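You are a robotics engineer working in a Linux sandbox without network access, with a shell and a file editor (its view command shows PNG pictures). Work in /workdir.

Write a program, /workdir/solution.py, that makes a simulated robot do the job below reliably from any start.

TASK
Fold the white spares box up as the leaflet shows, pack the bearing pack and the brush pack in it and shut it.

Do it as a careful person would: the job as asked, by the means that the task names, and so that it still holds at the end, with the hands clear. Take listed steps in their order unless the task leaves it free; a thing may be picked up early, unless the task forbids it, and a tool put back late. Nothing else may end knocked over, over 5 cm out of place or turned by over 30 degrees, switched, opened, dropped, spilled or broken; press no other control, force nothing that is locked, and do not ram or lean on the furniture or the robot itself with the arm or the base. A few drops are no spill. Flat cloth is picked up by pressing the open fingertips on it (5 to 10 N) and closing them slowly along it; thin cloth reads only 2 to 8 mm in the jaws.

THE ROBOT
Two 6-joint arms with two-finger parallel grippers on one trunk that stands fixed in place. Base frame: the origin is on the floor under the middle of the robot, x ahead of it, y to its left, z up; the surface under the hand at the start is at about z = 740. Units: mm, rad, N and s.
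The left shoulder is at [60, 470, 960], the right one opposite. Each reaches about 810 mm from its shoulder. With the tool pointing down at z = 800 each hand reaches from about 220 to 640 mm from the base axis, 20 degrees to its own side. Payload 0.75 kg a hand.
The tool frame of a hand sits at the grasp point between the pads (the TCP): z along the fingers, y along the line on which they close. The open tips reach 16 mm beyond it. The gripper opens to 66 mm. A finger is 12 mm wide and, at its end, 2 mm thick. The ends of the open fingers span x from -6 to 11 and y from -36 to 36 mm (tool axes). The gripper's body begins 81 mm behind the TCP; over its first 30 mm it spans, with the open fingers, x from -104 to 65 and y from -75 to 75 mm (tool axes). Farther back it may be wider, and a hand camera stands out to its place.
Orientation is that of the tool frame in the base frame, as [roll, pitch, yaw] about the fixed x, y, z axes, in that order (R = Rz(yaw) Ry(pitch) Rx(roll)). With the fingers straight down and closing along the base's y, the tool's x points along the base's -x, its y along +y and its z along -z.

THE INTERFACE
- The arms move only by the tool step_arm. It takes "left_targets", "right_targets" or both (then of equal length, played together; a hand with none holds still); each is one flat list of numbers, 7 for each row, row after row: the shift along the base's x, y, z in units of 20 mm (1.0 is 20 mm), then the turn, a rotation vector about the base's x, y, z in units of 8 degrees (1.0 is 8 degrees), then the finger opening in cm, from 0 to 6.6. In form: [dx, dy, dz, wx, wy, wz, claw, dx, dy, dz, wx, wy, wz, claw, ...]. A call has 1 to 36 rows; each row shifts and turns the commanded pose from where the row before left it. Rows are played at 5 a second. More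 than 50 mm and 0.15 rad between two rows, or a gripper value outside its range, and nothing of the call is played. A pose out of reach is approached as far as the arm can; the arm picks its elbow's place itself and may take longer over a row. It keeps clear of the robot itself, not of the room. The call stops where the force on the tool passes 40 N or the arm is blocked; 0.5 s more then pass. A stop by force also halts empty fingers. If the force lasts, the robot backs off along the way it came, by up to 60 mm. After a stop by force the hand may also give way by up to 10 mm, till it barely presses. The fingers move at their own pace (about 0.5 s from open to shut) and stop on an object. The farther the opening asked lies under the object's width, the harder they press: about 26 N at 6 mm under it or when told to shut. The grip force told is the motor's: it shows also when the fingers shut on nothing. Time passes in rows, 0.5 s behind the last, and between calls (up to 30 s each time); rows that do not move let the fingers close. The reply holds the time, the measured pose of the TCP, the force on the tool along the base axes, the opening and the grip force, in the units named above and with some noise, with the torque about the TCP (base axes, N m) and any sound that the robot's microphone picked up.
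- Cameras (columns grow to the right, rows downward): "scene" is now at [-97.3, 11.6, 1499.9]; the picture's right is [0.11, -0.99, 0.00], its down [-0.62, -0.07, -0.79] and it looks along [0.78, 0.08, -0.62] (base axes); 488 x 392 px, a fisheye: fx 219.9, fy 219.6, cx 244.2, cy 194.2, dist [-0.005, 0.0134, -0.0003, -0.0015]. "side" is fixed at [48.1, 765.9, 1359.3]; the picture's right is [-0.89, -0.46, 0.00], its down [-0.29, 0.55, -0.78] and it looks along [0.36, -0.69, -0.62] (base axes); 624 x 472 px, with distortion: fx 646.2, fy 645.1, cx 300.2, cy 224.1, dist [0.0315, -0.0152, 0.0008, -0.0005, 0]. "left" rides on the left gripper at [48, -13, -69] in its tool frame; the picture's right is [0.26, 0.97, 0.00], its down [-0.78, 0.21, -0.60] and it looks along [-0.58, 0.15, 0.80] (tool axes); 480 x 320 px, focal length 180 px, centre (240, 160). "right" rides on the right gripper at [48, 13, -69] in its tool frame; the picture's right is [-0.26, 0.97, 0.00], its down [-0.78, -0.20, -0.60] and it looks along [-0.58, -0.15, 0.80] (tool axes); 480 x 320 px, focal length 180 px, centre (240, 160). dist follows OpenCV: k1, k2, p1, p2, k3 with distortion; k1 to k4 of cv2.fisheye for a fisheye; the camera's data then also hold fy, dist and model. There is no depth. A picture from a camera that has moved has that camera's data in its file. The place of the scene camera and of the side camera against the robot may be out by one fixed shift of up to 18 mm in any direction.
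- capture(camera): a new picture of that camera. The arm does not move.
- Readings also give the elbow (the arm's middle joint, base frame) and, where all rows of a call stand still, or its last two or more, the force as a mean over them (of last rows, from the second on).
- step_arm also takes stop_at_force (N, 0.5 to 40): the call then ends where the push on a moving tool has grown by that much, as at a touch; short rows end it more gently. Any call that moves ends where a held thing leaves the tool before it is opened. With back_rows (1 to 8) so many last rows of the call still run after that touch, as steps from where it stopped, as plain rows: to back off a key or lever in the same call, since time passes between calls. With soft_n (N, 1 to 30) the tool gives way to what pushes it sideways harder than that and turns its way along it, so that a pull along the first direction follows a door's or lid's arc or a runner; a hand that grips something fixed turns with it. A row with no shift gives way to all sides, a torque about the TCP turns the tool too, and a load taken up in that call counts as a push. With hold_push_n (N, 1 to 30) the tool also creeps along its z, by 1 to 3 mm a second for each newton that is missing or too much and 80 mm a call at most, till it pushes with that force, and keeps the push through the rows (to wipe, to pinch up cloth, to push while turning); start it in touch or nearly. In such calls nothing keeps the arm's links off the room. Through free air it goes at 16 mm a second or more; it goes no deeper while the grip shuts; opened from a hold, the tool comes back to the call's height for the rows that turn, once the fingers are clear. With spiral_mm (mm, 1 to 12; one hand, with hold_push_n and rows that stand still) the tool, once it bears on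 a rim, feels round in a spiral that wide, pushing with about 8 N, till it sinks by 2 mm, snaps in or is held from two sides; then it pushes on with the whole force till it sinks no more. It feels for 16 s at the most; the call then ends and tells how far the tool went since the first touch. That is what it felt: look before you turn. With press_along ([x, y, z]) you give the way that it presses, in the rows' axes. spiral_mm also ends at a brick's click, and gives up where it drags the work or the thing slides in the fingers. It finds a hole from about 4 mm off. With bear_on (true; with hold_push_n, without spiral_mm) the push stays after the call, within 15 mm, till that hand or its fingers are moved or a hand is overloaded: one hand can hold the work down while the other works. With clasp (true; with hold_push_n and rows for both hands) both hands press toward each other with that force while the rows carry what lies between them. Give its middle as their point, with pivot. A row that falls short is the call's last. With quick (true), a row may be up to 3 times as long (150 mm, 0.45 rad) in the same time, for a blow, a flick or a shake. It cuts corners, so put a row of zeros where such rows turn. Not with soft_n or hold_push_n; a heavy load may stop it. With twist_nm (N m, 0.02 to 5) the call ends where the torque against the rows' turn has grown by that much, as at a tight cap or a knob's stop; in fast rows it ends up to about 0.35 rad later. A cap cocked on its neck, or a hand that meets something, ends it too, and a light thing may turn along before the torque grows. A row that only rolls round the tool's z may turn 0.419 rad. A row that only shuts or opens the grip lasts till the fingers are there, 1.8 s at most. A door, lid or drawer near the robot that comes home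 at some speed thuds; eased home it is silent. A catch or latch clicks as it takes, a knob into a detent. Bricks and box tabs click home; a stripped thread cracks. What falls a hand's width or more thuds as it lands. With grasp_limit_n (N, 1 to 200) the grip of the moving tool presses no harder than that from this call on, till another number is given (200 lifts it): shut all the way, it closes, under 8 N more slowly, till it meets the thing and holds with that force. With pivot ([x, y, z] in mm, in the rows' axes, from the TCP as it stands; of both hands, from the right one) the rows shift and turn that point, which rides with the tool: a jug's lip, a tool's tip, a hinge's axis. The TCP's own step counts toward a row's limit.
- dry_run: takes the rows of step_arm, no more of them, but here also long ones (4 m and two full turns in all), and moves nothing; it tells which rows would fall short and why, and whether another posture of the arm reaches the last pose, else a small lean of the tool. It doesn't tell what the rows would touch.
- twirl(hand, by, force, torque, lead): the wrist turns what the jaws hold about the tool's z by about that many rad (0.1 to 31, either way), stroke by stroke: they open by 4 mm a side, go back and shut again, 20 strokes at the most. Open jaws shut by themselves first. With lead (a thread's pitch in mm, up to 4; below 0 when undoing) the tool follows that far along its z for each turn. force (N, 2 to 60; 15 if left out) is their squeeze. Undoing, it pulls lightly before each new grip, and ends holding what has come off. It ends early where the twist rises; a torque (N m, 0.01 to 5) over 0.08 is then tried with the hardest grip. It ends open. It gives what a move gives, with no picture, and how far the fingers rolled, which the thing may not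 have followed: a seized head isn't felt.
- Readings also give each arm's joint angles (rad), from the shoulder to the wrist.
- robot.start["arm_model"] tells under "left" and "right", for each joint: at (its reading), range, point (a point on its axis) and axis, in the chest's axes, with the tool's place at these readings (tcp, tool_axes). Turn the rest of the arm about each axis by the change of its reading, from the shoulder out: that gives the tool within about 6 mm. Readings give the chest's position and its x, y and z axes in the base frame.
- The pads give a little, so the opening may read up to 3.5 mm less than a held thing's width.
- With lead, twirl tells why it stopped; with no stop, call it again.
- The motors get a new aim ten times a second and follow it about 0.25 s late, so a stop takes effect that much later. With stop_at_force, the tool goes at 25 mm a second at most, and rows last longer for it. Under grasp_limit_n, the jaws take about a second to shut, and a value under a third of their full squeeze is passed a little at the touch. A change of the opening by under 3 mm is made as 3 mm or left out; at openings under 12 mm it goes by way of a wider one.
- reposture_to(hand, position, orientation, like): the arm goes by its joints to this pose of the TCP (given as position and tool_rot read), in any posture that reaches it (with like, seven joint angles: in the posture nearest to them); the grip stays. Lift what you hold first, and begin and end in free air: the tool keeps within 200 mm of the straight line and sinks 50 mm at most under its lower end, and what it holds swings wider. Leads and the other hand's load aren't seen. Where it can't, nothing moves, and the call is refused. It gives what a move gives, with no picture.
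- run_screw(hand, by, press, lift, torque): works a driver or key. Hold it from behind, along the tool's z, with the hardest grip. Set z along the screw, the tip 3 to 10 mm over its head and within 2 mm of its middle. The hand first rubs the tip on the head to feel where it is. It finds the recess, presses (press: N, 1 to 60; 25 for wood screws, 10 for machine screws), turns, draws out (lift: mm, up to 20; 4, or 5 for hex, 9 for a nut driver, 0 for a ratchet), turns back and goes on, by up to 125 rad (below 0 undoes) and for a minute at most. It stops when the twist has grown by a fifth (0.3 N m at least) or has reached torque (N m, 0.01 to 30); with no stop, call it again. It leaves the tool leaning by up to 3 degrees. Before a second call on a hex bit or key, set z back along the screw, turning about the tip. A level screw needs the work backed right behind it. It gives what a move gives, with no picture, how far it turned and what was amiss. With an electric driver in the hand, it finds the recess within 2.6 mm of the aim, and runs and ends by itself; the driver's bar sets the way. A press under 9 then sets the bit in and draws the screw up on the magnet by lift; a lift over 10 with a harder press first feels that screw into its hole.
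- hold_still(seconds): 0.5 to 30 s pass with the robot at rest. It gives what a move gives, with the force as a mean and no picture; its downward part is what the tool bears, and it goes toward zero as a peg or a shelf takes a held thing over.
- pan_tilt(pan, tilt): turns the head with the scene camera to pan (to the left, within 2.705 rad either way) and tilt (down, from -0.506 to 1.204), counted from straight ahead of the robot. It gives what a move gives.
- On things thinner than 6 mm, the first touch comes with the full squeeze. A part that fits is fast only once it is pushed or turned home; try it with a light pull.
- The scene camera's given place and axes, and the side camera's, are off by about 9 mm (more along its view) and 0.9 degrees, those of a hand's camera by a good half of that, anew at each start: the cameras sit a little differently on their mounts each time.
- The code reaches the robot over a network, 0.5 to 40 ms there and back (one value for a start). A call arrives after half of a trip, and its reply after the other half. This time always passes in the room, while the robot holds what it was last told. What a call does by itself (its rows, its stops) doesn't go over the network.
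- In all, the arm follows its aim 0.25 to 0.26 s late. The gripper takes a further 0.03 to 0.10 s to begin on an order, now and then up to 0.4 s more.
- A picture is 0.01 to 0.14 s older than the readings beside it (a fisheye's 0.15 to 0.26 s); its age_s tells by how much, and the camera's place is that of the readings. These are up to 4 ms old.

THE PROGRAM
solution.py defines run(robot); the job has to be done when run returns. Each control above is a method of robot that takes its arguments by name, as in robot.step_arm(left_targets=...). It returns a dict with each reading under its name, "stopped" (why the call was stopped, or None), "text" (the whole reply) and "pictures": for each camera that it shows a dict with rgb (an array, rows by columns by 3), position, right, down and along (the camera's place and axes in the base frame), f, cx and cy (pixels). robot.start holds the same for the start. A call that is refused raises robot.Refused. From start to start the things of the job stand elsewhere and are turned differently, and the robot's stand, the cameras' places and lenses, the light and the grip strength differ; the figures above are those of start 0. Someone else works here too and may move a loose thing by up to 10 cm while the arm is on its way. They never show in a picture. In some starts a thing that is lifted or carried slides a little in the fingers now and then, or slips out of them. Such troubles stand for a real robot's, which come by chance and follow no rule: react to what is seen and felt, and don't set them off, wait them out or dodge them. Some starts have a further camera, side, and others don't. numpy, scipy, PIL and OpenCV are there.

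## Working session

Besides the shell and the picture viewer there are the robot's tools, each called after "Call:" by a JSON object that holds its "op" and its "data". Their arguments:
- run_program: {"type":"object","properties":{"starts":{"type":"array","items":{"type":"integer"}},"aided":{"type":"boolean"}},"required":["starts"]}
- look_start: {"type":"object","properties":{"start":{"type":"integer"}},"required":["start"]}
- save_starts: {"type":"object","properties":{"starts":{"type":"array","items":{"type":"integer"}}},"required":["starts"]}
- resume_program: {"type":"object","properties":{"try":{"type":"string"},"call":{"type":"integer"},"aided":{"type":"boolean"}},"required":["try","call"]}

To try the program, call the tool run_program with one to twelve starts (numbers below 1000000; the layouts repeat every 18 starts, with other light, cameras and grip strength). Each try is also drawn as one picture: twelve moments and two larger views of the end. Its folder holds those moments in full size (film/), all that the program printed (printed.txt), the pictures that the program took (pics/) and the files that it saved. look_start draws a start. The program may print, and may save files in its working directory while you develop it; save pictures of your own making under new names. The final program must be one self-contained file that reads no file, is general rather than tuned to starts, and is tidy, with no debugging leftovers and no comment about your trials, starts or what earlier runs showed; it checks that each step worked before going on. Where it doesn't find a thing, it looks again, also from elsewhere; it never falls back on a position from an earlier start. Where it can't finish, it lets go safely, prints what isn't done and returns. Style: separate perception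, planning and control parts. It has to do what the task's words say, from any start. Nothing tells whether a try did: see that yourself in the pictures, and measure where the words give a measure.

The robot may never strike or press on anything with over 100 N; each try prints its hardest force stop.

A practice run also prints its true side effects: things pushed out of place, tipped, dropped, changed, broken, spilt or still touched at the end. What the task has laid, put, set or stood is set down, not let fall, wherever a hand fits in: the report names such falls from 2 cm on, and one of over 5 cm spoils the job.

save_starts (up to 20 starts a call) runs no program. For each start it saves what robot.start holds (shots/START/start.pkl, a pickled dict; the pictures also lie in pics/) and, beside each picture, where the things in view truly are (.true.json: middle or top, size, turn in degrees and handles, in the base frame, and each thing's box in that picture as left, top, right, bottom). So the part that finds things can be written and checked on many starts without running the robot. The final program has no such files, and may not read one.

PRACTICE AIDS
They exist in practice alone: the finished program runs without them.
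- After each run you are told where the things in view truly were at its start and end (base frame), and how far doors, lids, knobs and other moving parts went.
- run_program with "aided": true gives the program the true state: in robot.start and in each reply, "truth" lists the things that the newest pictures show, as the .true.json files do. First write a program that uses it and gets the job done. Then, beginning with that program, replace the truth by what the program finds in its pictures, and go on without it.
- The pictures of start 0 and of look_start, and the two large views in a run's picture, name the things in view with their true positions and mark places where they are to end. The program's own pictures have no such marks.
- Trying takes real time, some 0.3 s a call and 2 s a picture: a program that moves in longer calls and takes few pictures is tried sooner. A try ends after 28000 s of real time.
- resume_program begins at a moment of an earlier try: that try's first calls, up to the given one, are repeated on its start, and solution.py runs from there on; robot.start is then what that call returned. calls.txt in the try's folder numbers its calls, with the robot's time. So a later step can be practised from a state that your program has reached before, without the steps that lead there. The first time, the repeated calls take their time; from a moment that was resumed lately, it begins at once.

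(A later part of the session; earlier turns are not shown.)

```bash
cd /workdir && cat dev/harness.py
```

```text
from clear import *
import pickle, time, os, json, traceback
SHORT={'left side':'L','right side':'R','left front ear':'LF','right front ear':'RF','left back ear':'LB','right back ear':'RB','front wall':'F','wall top':'T','inner wall':'I','back wall':'B','lid':'D','left lid wing':'LW','right lid wing':'RW','lid flap':'K'}
class Proxy:
    """counts and records calls"""
    def __init__(s,robot,n=0):
        s._r=robot; s.start=robot.start; s.Refused=robot.Refused; s.n=n; s.rec=[]; s.pics=[]; s.th={}; s.tag=''; s.f=open('log.txt' if not isinstance(robot,Fake) else '/dev/null','w'); s.last=robot.start; s.upd(robot.start)
    def upd(s,r):
        for t in r.get('truth') or []: s.th[t['name'].replace('white spares box ','')]=dict(t,n=s.n)
    def log(s,*a): print(f'#{s.n}',*a,file=s.f,flush=True)
    def state(s):
        b=s.th.get('white spares box',{})
        return f"box {b.get('centre')} yaw {b.get('yaw')} tilt {b.get('tilt')} | "+' '.join(f"{SHORT.get(n,n)}={t['now']:.0f}" for n,t in s.th.items() if 'now' in t and abs(t['now'])>0.5)
    def __getattr__(s,name):
        def call(**k):
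            r=getattr(s._r,name)(**k); s.n+=1; s.upd(r)
            if isinstance(s._r,Fake): pass
            elif name=='capture': s.pics.append((s.tag,k['camera'],dict(r,n=s.n,reading={a:b for a,b in s.last.items() if a not in('pictures','truth')})))
            elif name!='dry_run':
                s.last=r; s.rec.append((s.n,name,k,{a:b for a,b in r.items() if a not in('pictures','truth')}))
                extra=[l for l in r['text'].split('\n') if not l.startswith(('clock','left_','right_','chest','head','left joints','right joints'))]
                extra=[l for l in extra if not l.startswith('stops so far')]
                if extra: s.log('   !!',*extra)
            return r
        return call
    def dump(s):
        pickle.dump(s.pics,open('pics.pkl','wb')); pickle.dump(s.rec,open('rec.pkl','wb'))
DOWN=np.diag([-1.,1,-1])
class Exp:
    def __init__(s,robot,resume=None):
        s.r=Proxy(robot)
        if resume:
            run,name=resume; d=pickle.load(open(glob.glob(f'/workdir/runs/{run}*/ck_{name}.pkl')[0],'rb'))
            s.hands=Hands.__new__(Hands); s.hands.robot=s.r; s.hands.arms=d['arms']; s.box=d['box']; s.r.n=d['n']; s.r.th=d['th']; s.extra=d['extra']
        else:
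            s.hands=Hands(s.r); s.extra={}
        s.log=s.r.log; s.data=[]; s.dry=isinstance(robot,Fake); s.ang={k:t['now'] for k,t in s.r.th.items() if 'now' in t}
        if s.dry: s.log=print; s.r.f=open('/dev/null','w'); s.cap=s.ck=s.finish=s.track=lambda *a,**k:None
        for a in s.hands.arms.values(): a.__dict__.setdefault('squeeze',0)
    def set(s,**k): s.ang.update({LONG[n]:v for n,v in k.items()})
    def ck(s,name):
        s.r.hold_still(seconds=0.5)
        pickle.dump(dict(arms=s.hands.arms,box=s.box,n=s.r.n,th=s.r.th,extra=s.extra),open(f'ck_{name}.pkl','wb')); s.log('CHECKPOINT',name,'call',s.r.n)
    def view(s,cam): return View(s.r.capture(camera=cam)['pictures'][cam])
    def cap(s,*cams,tag=''):
        s.r.tag=tag
        for c in cams:
            s.r.capture(camera=c)
            s.r.pics[-1][2]['dev']=dict(box=s.box.copy(),cal={h:s.hands[h].calibration.copy() for h in SIDES},q={h:s.hands[h].q.copy() for h in SIDES})
        s.log('   >>',tag,s.r.state())
    def W(s,tip,along,across,grip=None,push=None,off=0,**k):
        if 'lean' in k: k['lean']=s.box[:3,:3]@np.array(k['lean'],float)
        return Waypoint(s.box@tip_pose(tip,along,np.array(across,float))@make_pose(position=(0,-off,0)),grip,None if push is None else s.box[:3,:3]@np.array(push,float),**k)
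    def go(s,tag='',free=True,quiet=False,opt=None,**paths):
        c=clearance(s.hands,paths,s.box,s.ang if s.dry else {k:t['now'] for k,t in s.r.th.items() if 'now' in t})
        if c: s.log('   CLEAR',tag,c)
        if s.dry:
            for h,p in paths.items():
                a=s.hands[h]; a.goal,a.grip,a.push,a.drive=s.hands.steps(a,p)[-1]; a.q=a.goal; a.width=a.grip
            return True
        ok=s.hands.move(free=free,options=opt,**paths)
        if not quiet: s.rep(tag,paths)
        for h in paths:
            a=s.hands[h]; s.data.append((s.r.n,tag,h,free,a.goal.copy(),a.q.copy(),a.drive.copy(),a.push.copy(),a.aim.copy(),a.force.copy()))
        if not ok and not (opt or {}).get('stop_at_force'): raise Failure('stopped at '+tag)
        return ok
    def rep(s,tag,hs):
        o=tag+':'; Ti=inverse(s.box)
        for h in hs:
            a=s.hands[h]; tip=apply(Ti,tip_of(a.pose))
            tip0=tip; tip=tip
            o+=f" {h[0]} tip{tip} lag{tip-apply(Ti,tip_of(a.target))} F{Ti[:3,:3]@a.force} w{a.width:.1f}/{a.squeeze:.0f}N"
        s.log(o,'|',s.r.state().split('|')[1])
    def finish(s): s.r.dump(); pickle.dump(s.data,open('data.pkl','wb'))
    def track(s):
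        b=s.truebox(); 
        if 'tb0' not in s.extra: s.extra['tb0']=b; s.extra['box0']=s.box.copy()
        s.box=s.extra['box0']@inverse(s.extra['tb0'])@b
    def truebox(s):
        th=s.r.th; P={'left side':(-81.5,0),'right side':(81.5,0),'front wall':(0,-81.5),'back wall':(0,81.5),'white spares box':(0,0)}
        n=max(th[k].get('n',0) for k in P if k in th); ks=[k for k in P if k in th and th[k].get('n',0)==n]
        if n<s.r.n-1 or len(ks)<3:
            s.r.capture(camera='scene'); s.r.pics.pop(); n=s.r.n; ks=[k for k in P if k in th and th[k].get('n',0)==n]
        A=np.array([P[k] for k in ks]); B=np.array([th[k].get('pivot',th[k]['centre'])[:2] for k in ks])
        if len(ks)<2: b=th['white spares box']; return flat_pose(b['centre'][0],b['centre'][1],np.radians(b['yaw']),740)
        a=A-A.mean(0); b=B-B.mean(0); yaw=np.arctan2((a[:,0]*b[:,1]-a[:,1]*b[:,0]).sum(),(a*b).sum())
        return flat_pose(*(B.mean(0)-turn(Z*yaw)[:2,:2]@A.mean(0)),yaw,740)
    def quickcal(s):
        H=s.hands; park={h:Waypoint(make_pose(DOWN,(300,400 if h=='left' else -400,1000)),66,by_joints=True) for h in SIDES}
        s.r.pan_tilt(pan=0.15,tilt=0.85); H.move(**park)
        s.box,sc=find_blank(s.view('scene')); sight=[]; cal={h:H[h].calibration for h in SIDES}
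        pts=edge_samples(OUTLINE,10)[0]; pts=np.c_[pts,np.zeros(len(pts))]
        for h in SIDES:
            a=H[h]
            for k,(z,tilt,sw,roll) in enumerate([(1000,0,0,None),(900,10,0,None),(860,30,20,-60),(860,30,-20,-10),(850,5,15,40),(850,35,0,80),(830,10,-15,10)]):
                best=(0,None)
                for x in range(320,520,30):
                    for y in range(-150,330,30):
                        head=np.arctan2(y-SHOULDERS[h][1],x-60); sg=1 if h=='left' else -1
                        R=turn(Z*head)@turn(-Y*np.radians(tilt))@turn(X*np.radians(sw*sg))@turn(Z*(-head if roll is None else np.radians(roll*sg)))@DOWN
                        P=make_pose(R,(x,y,z)); q=a.joints_for(P)
                        if q is None or q[2]<0.75 or abs(q[4])<0.4 or x-200*R[0,2]<290: continue
                        l=apply(inverse(P@CAMERA_MOUNTS[h])@s.box,pts); uv=l[:,:2]/np.maximum(l[:,2:],1)*180
                        n=(((abs(uv[:,0])<230)&(uv[:,1]>-150)&(uv[:,1]<-20))|((abs(uv[:,0])<60)&(abs(uv[:,1])<150))).sum()
                        if n>best[0]: best=(n,P)
                H.move(**{h:Waypoint(best[1],by_joints=True)})
                v=s.view(h); cam=true_camera_pose(h,a.q,a.calibration); box=s.box
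                if k==0: v.pose=cam; box,sc=find_blank(v)
                f=fit_camera_to_blank(v,inverse(box)@cam,15 if k==0 else 10 if k<3 else 5)
                if f is None: s.log('nofit',h,k); continue
                sight.append((h,a.q.copy(),*f)); s.box,cal,res=calibrate(sight,s.box,cal)
                for hh in SIDES: H[hh].calibration=cal[hh]
            H.move(**{h:park[h]})
        s.log('cal res',res,'box',s.box[:3,3],np.degrees(yaw_of(s.box)).round(2))
        for h in SIDES: s.log(h,cal[h][:6]*1000,cal[h][6:9],cal[h][9:12]*1000,cal[h][12:])
def experiment(resume=None):
    def deco(fn):
        def run(robot):
            e=Exp(robot,resume)
            try: fn(e)
            except Failure as f: e.log('FAILURE',f); e.cap('side','left','right',tag='fail')
            except Exception: e.log(traceback.format_exc()[-600:])
            e.finish()
        return run
    return deco

HINGE={'L':(-81.5,0,0,56),'R':(81.5,0,180,56),'I':(0,-143.4,90,54.6),'K':(0,290,-90,48),'LW':(-77,230,0,47.5),'RW':(77,230,180,47.5)}
class Hinge:
    """frame: x inward, z up"""
    def __init__(s,e,name,shift=0,flip=1):
        u,v,a,s.r=HINGE[name]; s.e=e; s.T=flat_pose(u,v,np.radians(a),0)@make_pose(position=(0,shift,0)); s.flip=flip
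    def W(s,x,z,th,off,grip=None,side=0,push=None,**k):
        """off>0: (x,z) is the inner finger's pad end; off<0: the outer's"""
        t=np.radians(th); R=turn(X*np.radians(side))@turn(Y*t)
        P=s.e.box@s.T@tip_pose([x,0,z],R@-Z,R@X*s.flip)@make_pose(position=(0,-off*s.flip,0))
        return Waypoint(P,grip,None if push is None else (s.e.box@s.T)[:3,:3]@np.array(push,float),**k)
def pinch_roll(e,h,H,top=42,z0=4.5,tag=''):
    G=lambda t,p,free=False,**k:e.go(tag+t,free=free,**{h:p},**k)
    w=min(66,H.r+10); A=lambda th,z=0,w=w,**k:H.W(6.5,z0+z,th,w/2,**k)
    G('h1',A(-2.4,80,grip=w,by_joints=True),True,quiet=True); G('h2',A(-2.4,20),True,quiet=True); G('h3',A(-2.4,7),True,quiet=True)
    G('press',[A(-2.4,rows=2),A(-2.4,push=[0,0,-18],rows=2)])
    G('close',[A(-2.4,w=w-4,grip=w-13,rows=1),A(-2.4,w=w-4,rows=3)],opt=dict(grasp_limit_n=8))
    G('roll',A(top,w=w-8,rows=10))
    G('back',[A(top-10,grip=66,w=66,rows=4),A(0,w=66,rows=5)])
def arc(H,a0,a1,dip=17,z0=2.0,bias=3,th=0,side=0,step=8,grip=66):
    out=[]
    for a in np.linspace(a0,a1,int(abs(a1-a0)/step)+2):
        t=np.radians(a)
        if a<=90: x,z=-H.r*np.cos(t)-1.5*np.sin(t)+bias*np.cos(t),max(H.r*np.sin(t)-dip,1)
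        else: r=H.r-dip; x,z=-r*np.cos(t)-1.5*np.sin(t),r*np.sin(t)-1.5*np.cos(t)
        out.append(H.W(x,z+z0+1.5,th,-grip/2,side=side,speed=8))
    return out
def hold(e,h,p,along,across,force=16,grip=0,z0=5):
    W=e.W; p=np.array(p,float); k=dict(quiet=True)
    e.go('hover-hold',**{h:W(p+[0,0,100],along,across,grip,by_joints=True)},**k); e.go('',**{h:W(p+[0,0,22],along,across)},**k); e.go('',**{h:W(p+[0,0,10],along,across)},**k)
    e.go('hold',free=False,**{h:[W(p+[0,0,z0],along,across),W(p+[0,0,z0],along,across,push=[0,0,-force])]})
def lift(e,h,dz=100,grip=None):
    P=e.hands[h].target; e.go('',quiet=True,**{h:[Waypoint(push=[0,0,0]),Waypoint(nudged(P,np.array([0,0,dz,0,0,0.])),grip)]})
def park(e,h):
    e.go('',quiet=True,**{h:Waypoint(make_pose(DOWN,(300,400 if h=='left' else -400,1000)),by_joints=True)})
def slide(e,h,x,y,yaw,at=(0,40),force=18):
    S=lambda z,**k:e.W([*at,z],[0,0,-1],[1,0,0],**k); g=lambda t,p,**k:e.go(t,**{h:p},**k)
    g('h',S(80,by_joints=True,grip=66),quiet=True); g('h',S(20),quiet=True); g('h',S(9),quiet=True)
    g('press',S(4.5,push=[0,0,-force],rows=3),free=False)
    d=np.array([x,y,0])-e.box[:3,3]*[1,1,0]
    e.box=flat_pose(x,y,np.radians(yaw),e.box[2,3])
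    p=S(4.5,speed=8); p.push=unit(d)*force*0.4-Z*force; p.lean=d-Z*np.linalg.norm(d)*0.5
    g('slide',p,free=False); lift(e,h,80)
    e.track(); e.log(e.box[:3,3],np.degrees(yaw_of(e.box)),e.r.state())
def side_up(e,name,top=134):
    sg=1 if name=='L' else -1
    H=Hinge(e,name,55*sg)
    pinch_roll(e,'left',H)
    G=lambda t,p,**k:e.go(t,free=False,left=p,**k)
    G('unload',H.W(-59,4,0,-33,push=[0,0,0]),quiet=True)
    G('over',arc(H,20,60,side=-8*sg)+arc(H,60,top,side=-15*sg)); e.r.hold_still(seconds=8)
    G('rel',arc(H,top,70,bias=-6,side=-15*sg)); lift(e,'left',80)
def carry(e,h,x,y,yaw,u=-81.5,v=40):
    S=lambda z,du=0,**k:e.W([u+du,v,z],[0,0,-1],[1,0,0],**k); g=lambda t,p,**k:e.go(t,**{h:p},**k); d=np.sign(u)*4
    g('h',S(110,d,by_joints=True,grip=45),quiet=True); g('h',S(30,d),quiet=True)
    g('grip',[S(30,grip=0),S(30,rows=3)],opt=dict(grasp_limit_n=200),free=False)
    e.box=flat_pose(x,y,np.radians(yaw),e.box[2,3])
    g('carry',S(31,speed=10),free=False); g('open',S(30,d,grip=45,rows=3)); lift(e,h,80)
    e.track(); e.log(e.box[:3,3],np.degrees(yaw_of(e.box)),e.r.state())
def ear(e,h,su,sv,lean=12,w=33):
    al=[0,-sv*np.tan(np.radians(lean)),-1]
    def P(x1,x2,y,z=35,**k): return e.W([su*(81.5-(x1+x2)/2),sv*(78.3-y),z],al,[1,0,0],x2-x1,**k)
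    g=lambda t,p,**k:e.go(t,**{h:p},**k)
    g('h',P(-30,-28,-38,110,by_joints=True),quiet=True); g('h',P(-30,-28,-38),quiet=True)
    g('push',[P(-30,0,-36,speed=6),P(-30,20,-25,speed=6),P(-30,34,-5,speed=6),P(-30,36,20,speed=6),P(-30,36,45,speed=6)],free=False)
    g('pinch',P(-3.5,w-3.5,48,rows=5),free=False); e.r.hold_still(seconds=8)
    g('rel',[P(-30,36,45,rows=4),P(-30,36,-22,speed=12)],free=False); lift(e,h,80)
def SH(e,name,v=55): sg=1 if name=='L' else -1; return Hinge(e,name,v*sg,sg),sg
def over(e,name,top=134,lean=15):
    H,sg=SH(e,name,62); G=lambda t,p,**k:e.go(t,left=p,**k)
    G('h1',H.W(-64,90,0,-33,66,side=-lean*sg,by_joints=True),quiet=True); G('h2',H.W(-64,10,0,-33,side=-lean*sg),quiet=True)
    G('over',arc(H,20,top,side=-lean*sg),free=False); e.r.hold_still(seconds=8)
    G('rel',arc(H,top,70,bias=-6,side=-lean*sg),free=False); lift(e,'left',80); e.set(**{name:80})
def insist(e,h,tag='insist',tol=1.5):
    if not e.dry: e.hands[h].settle_aim(0.8); e.hands.close_in([h],tol); e.rep(tag,[h])
def over(e,name,top=134,lean=15,a0=20):
    H,sg=SH(e,name,62); G=lambda t,p,**k:e.go(t,left=p,**k)
    G('h1',H.W(-64,90,0,-33,66,side=-lean*sg,by_joints=True),quiet=True); G('h2',H.W(-64,10,0,-33,side=-lean*sg),quiet=True)
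    G('over',arc(H,a0,top,side=-lean*sg),free=False); insist(e,'left'); e.r.hold_still(seconds=8)
    G('rel',arc(H,top,70,bias=-6,side=-lean*sg),free=False); lift(e,'left',80); e.set(**{name:80})
def movepack(e,name,x,y,yaw=0):
    t=e.r.th[name]; g=lambda t,p,**k:e.go(t,right=p,**k)
    def P(c,a,z,**k): a=np.radians(a); return Waypoint(tip_pose([c[0],c[1],740+z],[0,0,-1],np.array([-np.sin(a),np.cos(a),0])),**k)
    c,a=t['centre'],t['yaw']
    g('h',P(c,a,100,grip=66,by_joints=True),quiet=True); g('h',P(c,a,35),quiet=True); g('down',P(c,a,8))
    g('grip',[P(c,a,8,grip=0),P(c,a,8,rows=3)],free=False,opt=dict(grasp_limit_n=200)); g('up',P(c,a,60)); g('to',P((x,y),yaw,40),quiet=True); g('put',P((x,y),yaw,7,speed=10),free=False)
    g('open',Waypoint(grip=66,rows=2),free=False,quiet=True); lift(e,'right')
def flapW(e,name,ang,pt,indir,flip,**k):
    """tool pinching panel `name` at flat point pt, pointing along flat direction indir"""
    T=e.box@panel_poses({LONG[a]:b for a,b in ang.items()})[LONG[name]]
    return Waypoint(T@tip_pose([*pt,1.45],[*indir,0],Z*flip),**k)
def ear(e,h,su,sv,top=150,flip=1,S=87,r=40):
    sn='L' if su<0 else 'R'; n=sn+('F' if sv<0 else 'B'); g=lambda t,p,**k:e.go(t,**{h:p},**k)
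    P=lambda a,up=0,**k:flapW(e,n,{sn:S,n:a},(su*(115+up),sv*(78.3+r)),(-su,0),flip,**k)
    g('h',P(0,80,grip=36,by_joints=True),quiet=True); g('h',P(0),quiet=True)
    g('grip',[P(0,grip=0),P(0,rows=3)],free=False,opt=dict(grasp_limit_n=200))
    for a0,a1 in ((0,50),(50,100),(100,top)):
        g(f'turn{a1}',[P(a) for a in np.linspace(a0,a1,8)[1:]],free=False)
        if not e.dry: e.log('   Tz',e.r.last[h+'_wrist_torque'],'dq',(e.hands[h].q-e.hands[h].goal)*1000)
    e.r.hold_still(seconds=8)
    g('back',[P(a) for a in np.linspace(top,92,8)[1:]],free=False)
    g('open',P(92,grip=24,rows=3),free=False); g('up',P(92,70)); e.set(**{n:90})
HINGE['O']=(0,0,90,0)
def chain(F,T,I,r=40):
    p=apply(panel_poses({'front wall':F,'wall top':T,'inner wall':I})['inner wall'],[0,-143.4-r,0]); return p[1],p[2]
def pinch_roll(e,h,H,top=42,z0=4.5,tag='',wait=0):
    G=lambda t,p,free=False,**k:e.go(tag+t,free=free,**{h:p},**k)
    w=min(66,H.r+10); A=lambda th,z=0,w=w,**k:H.W(6.5,z0+z,th,w/2,**k)
    G('h1',A(-2.4,80,grip=w,by_joints=True),True,quiet=True); G('h2',A(-2.4,20),True,quiet=True); G('h3',A(-2.4,7),True,quiet=True)
    G('press',[A(-2.4,rows=2),A(-2.4,push=[0,0,-18],rows=2)])
    G('close',[A(-2.4,w=w-4,grip=w-13,rows=1),A(-2.4,w=w-4,rows=3)],opt=dict(grasp_limit_n=8))
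    G('roll',A(top,w=w-4-top/10,rows=10))
    if wait: e.r.hold_still(seconds=wait)
    G('back',[A(top-10,grip=66,w=66,rows=4),A(0,w=66,rows=5)])
```

```bash
cd /workdir && cat src/a_geometry.py src/a_model.py src/c_control.py
```

```text
"""Folds the white spares box, packs the bearing pack and the brush pack in it and shuts it.

Units are mm, rad and N; names that end in _deg and the box's fold angles are in degrees.
The box frame has its origin on the table under the middle of the box's floor, with x toward
the box's right side, y toward its lid and z up.
"""
import itertools

import cv2
import numpy as np
from scipy.ndimage import map_coordinates
from scipy.optimize import least_squares
from scipy.spatial.transform import Rotation

SIDES = ("left", "right")
X, Y, Z = np.eye(3)


class Failure(Exception):
    """A step of the job that could not be done."""


# ------------------------------------------------------------------------------------------------
# Geometry and arm kinematics
# ------------------------------------------------------------------------------------------------

def unit(vector):
    vector = np.asarray(vector, float)
    return vector / np.linalg.norm(vector)


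def turn(rotvec):
    return cv2.Rodrigues(np.asarray(rotvec, float))[0]


def rotvec_of(matrix):
    return Rotation.from_matrix(matrix).as_rotvec()


def wrap(angle):
    return (angle + np.pi) % (2 * np.pi) - np.pi


def make_pose(rotation=np.eye(3), position=(0, 0, 0)):
    pose = np.eye(4)
    pose[:3, :3], pose[:3, 3] = rotation, position
    return pose


def inverse(pose):
    return make_pose(pose[:3, :3].T, -pose[:3, :3].T @ pose[:3, 3])


def apply(pose, points):
    return np.asarray(points, float) @ pose[:3, :3].T + pose[:3, 3]


def nudged(pose, step):
    """The pose shifted by step[:3] and turned about its own origin by the vector step[3:]."""
    return make_pose(turn(step[3:]) @ pose[:3, :3], pose[:3, 3] + step[:3])


def step_between(start, end):
    return np.r_[end[:3, 3] - start[:3, 3], rotvec_of(end[:3, :3] @ start[:3, :3].T)]


def flat_pose(x, y, yaw, z):
    return make_pose(turn(Z * yaw), (x, y, z))


def yaw_of(pose):
    return np.arctan2(pose[1, 0], pose[0, 0])


SHOULDERS = {"left": np.array([60.0, 470.0, 960.0]), "right": np.array([60.0, -470.0, 960.0])}
JOINT_SIGNS = {"left": np.array([-1, 1, 1, -1, 1, -1]), "right": np.ones(6)}
JOINT_LOW = np.array([-3.054, -1.815, 0.035, -3.054, -1.832, -3.054])
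JOINT_HIGH = np.array([3.054, 1.221, 3.106, 3.054, 2.199, 3.054])
UPPER_ARM, FOREARM, HAND_LENGTH = np.array([60.0, 0.0, 300.0]), 300.0, 199.8
TOOL_AXES = np.array([[0.0, 0.0, 1.0], [0.0, 1.0, 0.0], [-1.0, 0.0, 0.0]])
TIP_REACH = 16.0


def arm_chain(side, q):
    """The tool's pose, and each joint's axis and a point on it."""
    shoulder = SHOULDERS[side]
    waist = turn(Z * q[0])
    elbow = shoulder + waist @ turn(Y * q[1]) @ UPPER_ARM
    forearm = waist @ turn(Y * (q[1] + q[2] - np.pi / 2))
    wrist = elbow + forearm[:, 0] * FOREARM
    rolled = forearm @ turn(X * q[3])
    tool = rolled @ turn(Y * q[4]) @ turn(X * q[5]) @ TOOL_AXES
    axes = np.array([Z, waist[:, 1], waist[:, 1], forearm[:, 0], rolled[:, 1], tool[:, 2]])
    points = np.array([shoulder, shoulder, elbow, wrist, wrist, wrist])
    return make_pose(tool, wrist + tool[:, 2] * HAND_LENGTH), axes, points


def tool_pose(side, q):
    return arm_chain(side, q)[0]


def joint_angles(side, pose, like=None):
    """Inverse kinematics with the elbow up; None where the wrist is out of reach."""
    wrist = pose[:3, 3] - pose[:3, 2] * HAND_LENGTH - SHOULDERS[side]
    upper, out, far = np.linalg.norm(UPPER_ARM), np.hypot(*wrist[:2]), np.linalg.norm(wrist)
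    cosine = (upper ** 2 + far ** 2 - FOREARM ** 2) / (2 * upper * far)
    if abs(cosine) > 1:
        return None
    heading = np.arctan2(wrist[1], wrist[0])
    rise = np.arctan2(wrist[2], out) + np.arccos(cosine)
    lean = np.pi / 2 - rise - np.arctan2(UPPER_ARM[0], UPPER_ARM[2])
    dip = -np.arctan2(wrist[2] - upper * np.sin(rise), out - upper * np.cos(rise))
    rest = (turn(Z * heading) @ turn(Y * dip)).T @ pose[:3, :3] @ TOOL_AXES.T
    q = np.array([heading, lean, dip - lean + np.pi / 2, np.arctan2(rest[1, 0], -rest[2, 0]),
                  np.arccos(np.clip(rest[0, 0], -1, 1)), np.arctan2(rest[0, 1], rest[0, 2])])
    if like is not None:
        flipped = np.r_[q[:3], wrap(q[3] + np.pi), -q[4], wrap(q[5] + np.pi)]
        if np.abs(flipped - like).sum() < np.abs(q - like).sum():
            return flipped
    return q


def tip_pose(tip, along, across):
    """The tool's pose with the fingertips at tip, the fingers along one way and closing across."""
    along = unit(along)
    across = unit(across - along * np.dot(across, along))
    rotation = np.column_stack([np.cross(across, along), across, along])
    return make_pose(rotation, np.asarray(tip, float) - TIP_REACH * along)


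def tip_of(pose):
    return pose[:3, 3] + TIP_REACH * pose[:3, 2]


# ------------------------------------------------------------------------------------------------
# Models of the box and of the hands
# ------------------------------------------------------------------------------------------------

TABLE_Z, BOARD = 740.0, 2.9


def mirrored(half):
    return half + [(-x, y) for x, y in half[::-1]]


class Panel:
    """One panel of the blank: its outline when flat, and the crease that joins it to its parent."""

    def __init__(self, parent, hinge, outward, outline, flip=(1, 1)):
        self.parent = parent
        self.hinge = np.r_[np.multiply(hinge, flip), BOARD / 2]
        self.outward = np.r_[np.multiply(outward, flip), 0.0]
        self.axis = np.cross(self.outward, Z)
        self.outline = np.multiply(outline, flip, dtype=float)[::flip[0] * flip[1]]
        self.depth = ((self.outline - self.hinge[:2]) @ self.outward[:2]).max()


def blank_panels():
    """All panels, parents first. Outlines run counter-clockwise as seen from the inside."""
    panels = {"floor": Panel(None, (0, 0), (1, 0), mirrored([(81.5, -81.6), (81.5, 81.6)]))}
    for name, hinge, outward, parent, half in (
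            ("front wall", -81.6, -1, "floor", [(83, -136.7), (83, -81.6)]),
            ("wall top", -136.7, -1, "front wall", [(79.5, -143.4), (79.5, -136.7)]),
            ("inner wall", -143.4, -1, "wall top", [(76.5, -198), (79.5, -143.4)]),
            ("back wall", 81.6, 1, "floor", [(82, 81.6), (82, 136.5)]),
            ("lid", 136.5, 1, "back wall", [(77, 136.5), (77, 290)]),
            ("lid flap", 290, 1, "lid", [(73.5, 290), (61.5, 338)])):
        panels[name] = Panel(parent, (0, hinge), (0, outward), mirrored(half))
    for side, x in (("left", -1), ("right", 1)):
        panels[f"{side} side"] = Panel(
            "floor", (81.5, 0), (1, 0), [(81.5, -79.5), (137.5, -79.5), (137.5, 79.5), (81.5, 79.5)], (x, 1))
        panels[f"{side} lid wing"] = Panel(
            "lid", (77, 214), (1, 0),
            [(77, 143), (90, 149), (100, 158), (112, 175), (124.5, 196), (124.5, 266), (77, 285)], (x, 1))
        for end, y in (("front", -1), ("back", 1)):
            panels[f"{side} {end} ear"] = Panel(
                f"{side} side", (110, 78.3), (0, 1),
                [(85, 78.3), (135.5, 78.3), (135.5, 119), (125.5, 139), (85, 139)], (x, y))
    return panels


PANELS = blank_panels()


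def panel_poses(angles):
    """For each panel, the motion in the box frame that takes it from flat to these fold angles."""
    poses = {None: np.eye(4)}
    for name, panel in PANELS.items():
        rotation = turn(panel.axis * np.radians(angles.get(name, 0.0)))
        poses[name] = poses[panel.parent] @ make_pose(rotation, panel.hinge - rotation @ panel.hinge)
    return poses


def outside_outline(outline, points):
    """How far flat points lie outside a convex outline; negative inside."""
    edges = np.roll(outline, -1, 0) - outline
    normals = np.c_[edges[:, 1], -edges[:, 0]] / np.linalg.norm(edges, axis=1)[:, None]
    return (points[..., :2] @ normals.T - (outline * normals).sum(1)).max(-1)


def hand_blocks(side, opening):
    """Blocks that enclose a hand, as (low corner, high corner) in the tool frame."""
    camera = -13 if side == "left" else 13
    blocks = [((-20, -77, 90), (28, 77, 116)), ((20, camera - 14, 83), (64, camera + 14, 112)),
              ((-42, -24, 100), (24, 24, 152)), ((-118, -26, 114), (-42, 26, 156)),
              ((-32, -32, 152), (32, 32, 235))]
    for low, high in ((0, 8), (8, 18), (18, 32), (32, 50), (50, 90)):
        middle = (low + high) / 2
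        wide, inner, outer = 6 + 0.33 * middle, opening / 2 + 0.085 * middle, opening / 2 + 2 + min(middle / 2, 25)
        blocks += [((-wide, inner, low), (wide, outer, high)), ((-wide, -outer, low), (wide, -inner, high))]
    return np.sort(np.array(blocks, float) * [1, 1, -1] + [0, 0, TIP_REACH], axis=1)


def outside_blocks(blocks, points):
    """The distance from each point to the nearest block; negative inside."""
    beyond = np.maximum(blocks[:, 0] - points[..., None, :], points[..., None, :] - blocks[:, 1])
    return (np.linalg.norm(np.maximum(beyond, 0), axis=-1) + np.minimum(beyond.max(-1), 0)).min(-1)


def block_points(blocks):
    shares = np.array(list(itertools.product((0, 0.5, 1), repeat=3)))
    return (blocks[:, None, 0] + shares * (blocks[:, None, 1] - blocks[:, None, 0])).reshape(-1, 3)


# ------------------------------------------------------------------------------------------------
# Control: soft arms with joint friction, moved along paths of true tool poses
# ------------------------------------------------------------------------------------------------

FRICTION_BAND = np.array([3.3, 21.5, 9.5, 4.0, 4.5, 4.0]) / 1000      # how far a joint trails
JOINT_STIFFNESS = np.array([165.0, 200.0, 350.0, 57.0, 130.0, 10.0]) * 1000     # N mm per rad
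MAX_ROWS, ROW_SHIFT, ROW_TURN = 36, 48.0, 0.145


class Arm:
    """One arm: its readings, its calibration and the pose that it is believed to be told."""

    def __init__(self, side, reply):
        self.side = side
        self.calibration = np.zeros(len(CALIBRATION_SPREAD))
        self.read(reply)
        self.grip = min(self.width, 66.0)
        self.aim = tool_pose(side, self.q)
        self.drive = np.zeros(6)
        self.goal = self.q.copy()
        self.push = np.zeros(3)

    def read(self, reply):
        side = self.side
        rough = np.array(reply[side + "_joint angles"])[[0, 1, 3, 4, 5, 6]] * JOINT_SIGNS[side]
        rotation = Rotation.from_euler("xyz", reply[side + "_tool_rot"]).as_matrix()
        fine = joint_angles(side, make_pose(rotation, reply[side + "_position"]), rough)
        self.q = fine if fine is not None and np.abs(fine - rough).max() < 0.03 else rough
        self.width = reply[side + "_width"]
        self.squeeze = reply[side + "_finger_force"]
        self.force = np.array(reply[side + "_force"])

    @property
    def pose(self):
        return true_tool_pose(self.side, self.q, self.calibration)

    @property
    def target(self):
        return true_tool_pose(self.side, self.goal, self.calibration)

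    def joints_for(self, pose, like=None):
        """The readings at which the tool truly has this pose; None where there are none."""
        shifted = make_pose(pose[:3, :3], pose[:3, 3] - self.calibration[12:15])
        q = joint_angles(self.side, shifted, like)
        if q is None:
            return None
        q = q - self.calibration[:6]
        return q if (q > JOINT_LOW).all() and (q < JOINT_HIGH).all() else None

    def command_for(self, q, drive, push):
        """The pose to command so that the joints come to q and the fingertips push as asked."""
        pose, axes, points = arm_chain(self.side, q)
        torque = np.cross(axes, tip_of(pose) - points) @ push
        return tool_pose(self.side, q + FRICTION_BAND * drive + torque / JOINT_STIFFNESS)

    def drive_along(self, q, direction):
        """Which way each joint has to overcome its friction to shift the tool along direction."""
        pose, axes, points = arm_chain(self.side, q)
        jacobian = np.vstack([np.cross(axes, pose[:3, 3] - points).T, axes.T])
        return np.clip(np.linalg.lstsq(jacobian, np.r_[5 * unit(direction), 0, 0, 0], rcond=1e-5)[0] / 0.002, -1, 1)

    def rows_to(self, q, grip, push, drive):
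        """Advances the goal by one step and gives the row that commands it."""
        self.goal, self.grip, self.push, self.drive = q, grip, push, drive
        aim = self.command_for(q, self.drive, push)
        step, self.aim = step_between(self.aim, aim), aim
        return np.r_[step[:3] / 20, step[3:] / np.radians(8), grip / 10]

    def settle_aim(self, share):
        """Corrects the believed command by what the readings show in free air."""
        seen = self.command_for(self.q, self.drive, self.push)
        self.aim = nudged(self.aim, share * step_between(self.aim, seen))

    def restart(self):
        """Takes up the readings as the goal, as after a call that was cut short."""
        self.goal, self.drive, self.push = self.q.copy(), np.zeros(6), np.zeros(3)
        self.aim = tool_pose(self.side, self.q)


class Waypoint:
    """A true tool pose, with the opening and the push to have there; None keeps what was."""

    def __init__(self, pose=None, grip=None, push=None, speed=30.0, by_joints=False, rows=1, lean=None):
        self.pose, self.grip, self.push, self.lean = pose, grip, push, lean
        self.speed, self.by_joints, self.rows = speed, by_joints, rows


class Hands:
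    """Plays waypoints on both arms."""

    def __init__(self, robot):
        self.robot = robot
        self.arms = {side: Arm(side, robot.start) for side in SIDES}
        self.heard = ""

    def __getitem__(self, side):
        return self.arms[side]

    def move(self, free=True, options=None, **paths):
        """Moves the named hands through their waypoints together; tells if all rows were played."""
        steps = {side: self.steps(self.arms[side], path) for side, path in paths.items()}
        count = max(len(track) for track in steps.values())
        rows = {side: [] for side in steps}
        for index in range(count):
            new = {side: self.arms[side].rows_to(*track[min(index, len(track) - 1)])
                   for side, track in steps.items()}
            parts = max(int(max(np.linalg.norm(row[:3]) * 20 / ROW_SHIFT,
                                np.linalg.norm(row[3:6]) * np.radians(8) / ROW_TURN)) + 1
                        for row in new.values())
            for side, row in new.items():
                rows[side] += [np.r_[row[:6] / parts, row[6]]] * parts
        done = self.play(rows, options or {})
        for side in paths:
            if not done:
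                self.arms[side].restart()
            elif free is True or (free and side in free):
                self.arms[side].settle_aim(0.8)
        return done

    def play(self, rows, options):
        self.heard = ""
        for first in range(0, max(map(len, rows.values())), MAX_ROWS):
            reply = self.robot.step_arm(**options, **{
                side + "_targets": np.ravel(track[first:first + MAX_ROWS]).tolist()
                for side, track in rows.items()})
            for arm in self.arms.values():
                arm.read(reply)
            self.heard += reply["text"]
            if reply["stopped"] or "out of reach" in reply["text"]:
                return False
        return True

    @staticmethod
    def steps(arm, path):
        """One (joints, opening, push) for each row along the waypoints."""
        q, grip, push, drive = arm.goal, arm.grip, arm.push, arm.drive
        steps = []
        for point in path if isinstance(path, list) else [path]:
            start = true_tool_pose(arm.side, q, arm.calibration)
            end = start if point.pose is None else point.pose
            step = step_between(start, end)
            first_grip, grip = grip, grip if point.grip is None else point.grip
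            first_push, push = push, push if point.push is None else np.asarray(point.push, float)
            first, last = q, arm.joints_for(end, None if point.by_joints else q)
            if last is None:
                raise Failure(f"the {arm.side} hand can't reach {end[:3, 3].round()}")
            swing = np.abs(last - first).max() if point.by_joints else np.linalg.norm(step[3:])
            count = int(np.ceil(max(point.rows, np.linalg.norm(step[:3]) / point.speed, swing / 0.12)))
            first_drive = drive
            for share in np.arange(1, count + 1) / count:
                before = q
                if point.by_joints:
                    q = first + share * (last - first)
                else:
                    q = arm.joints_for(nudged(start, share * step), q)
                if q is None:
                    raise Failure(f"the {arm.side} hand can't get to {end[:3, 3].round()}")
                if point.lean is None:
                    drive = np.clip(drive + (q - before) / 0.002, -1, 1)
                else:
                    drive = first_drive + share * (arm.drive_along(last, point.lean) - first_drive)
                steps.append((q, first_grip + share * (grip - first_grip), first_push + share * (push - first_push), drive))
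        return steps

    def close_in(self, sides, tolerance=1.5, tries=3):
        """Repeats the last free goal until the readings agree with it."""
        for _ in range(tries):
            late = {}
            for side in sides:
                arm = self.arms[side]
                if np.linalg.norm(tip_of(arm.pose) - tip_of(arm.target)) > tolerance:
                    before = arm.drive
                    arm.drive = np.clip(before + (arm.goal - arm.q) / 0.002, -1, 1)
                    late[side] = Waypoint()
            if not late:
                return
            self.move(**late)
```

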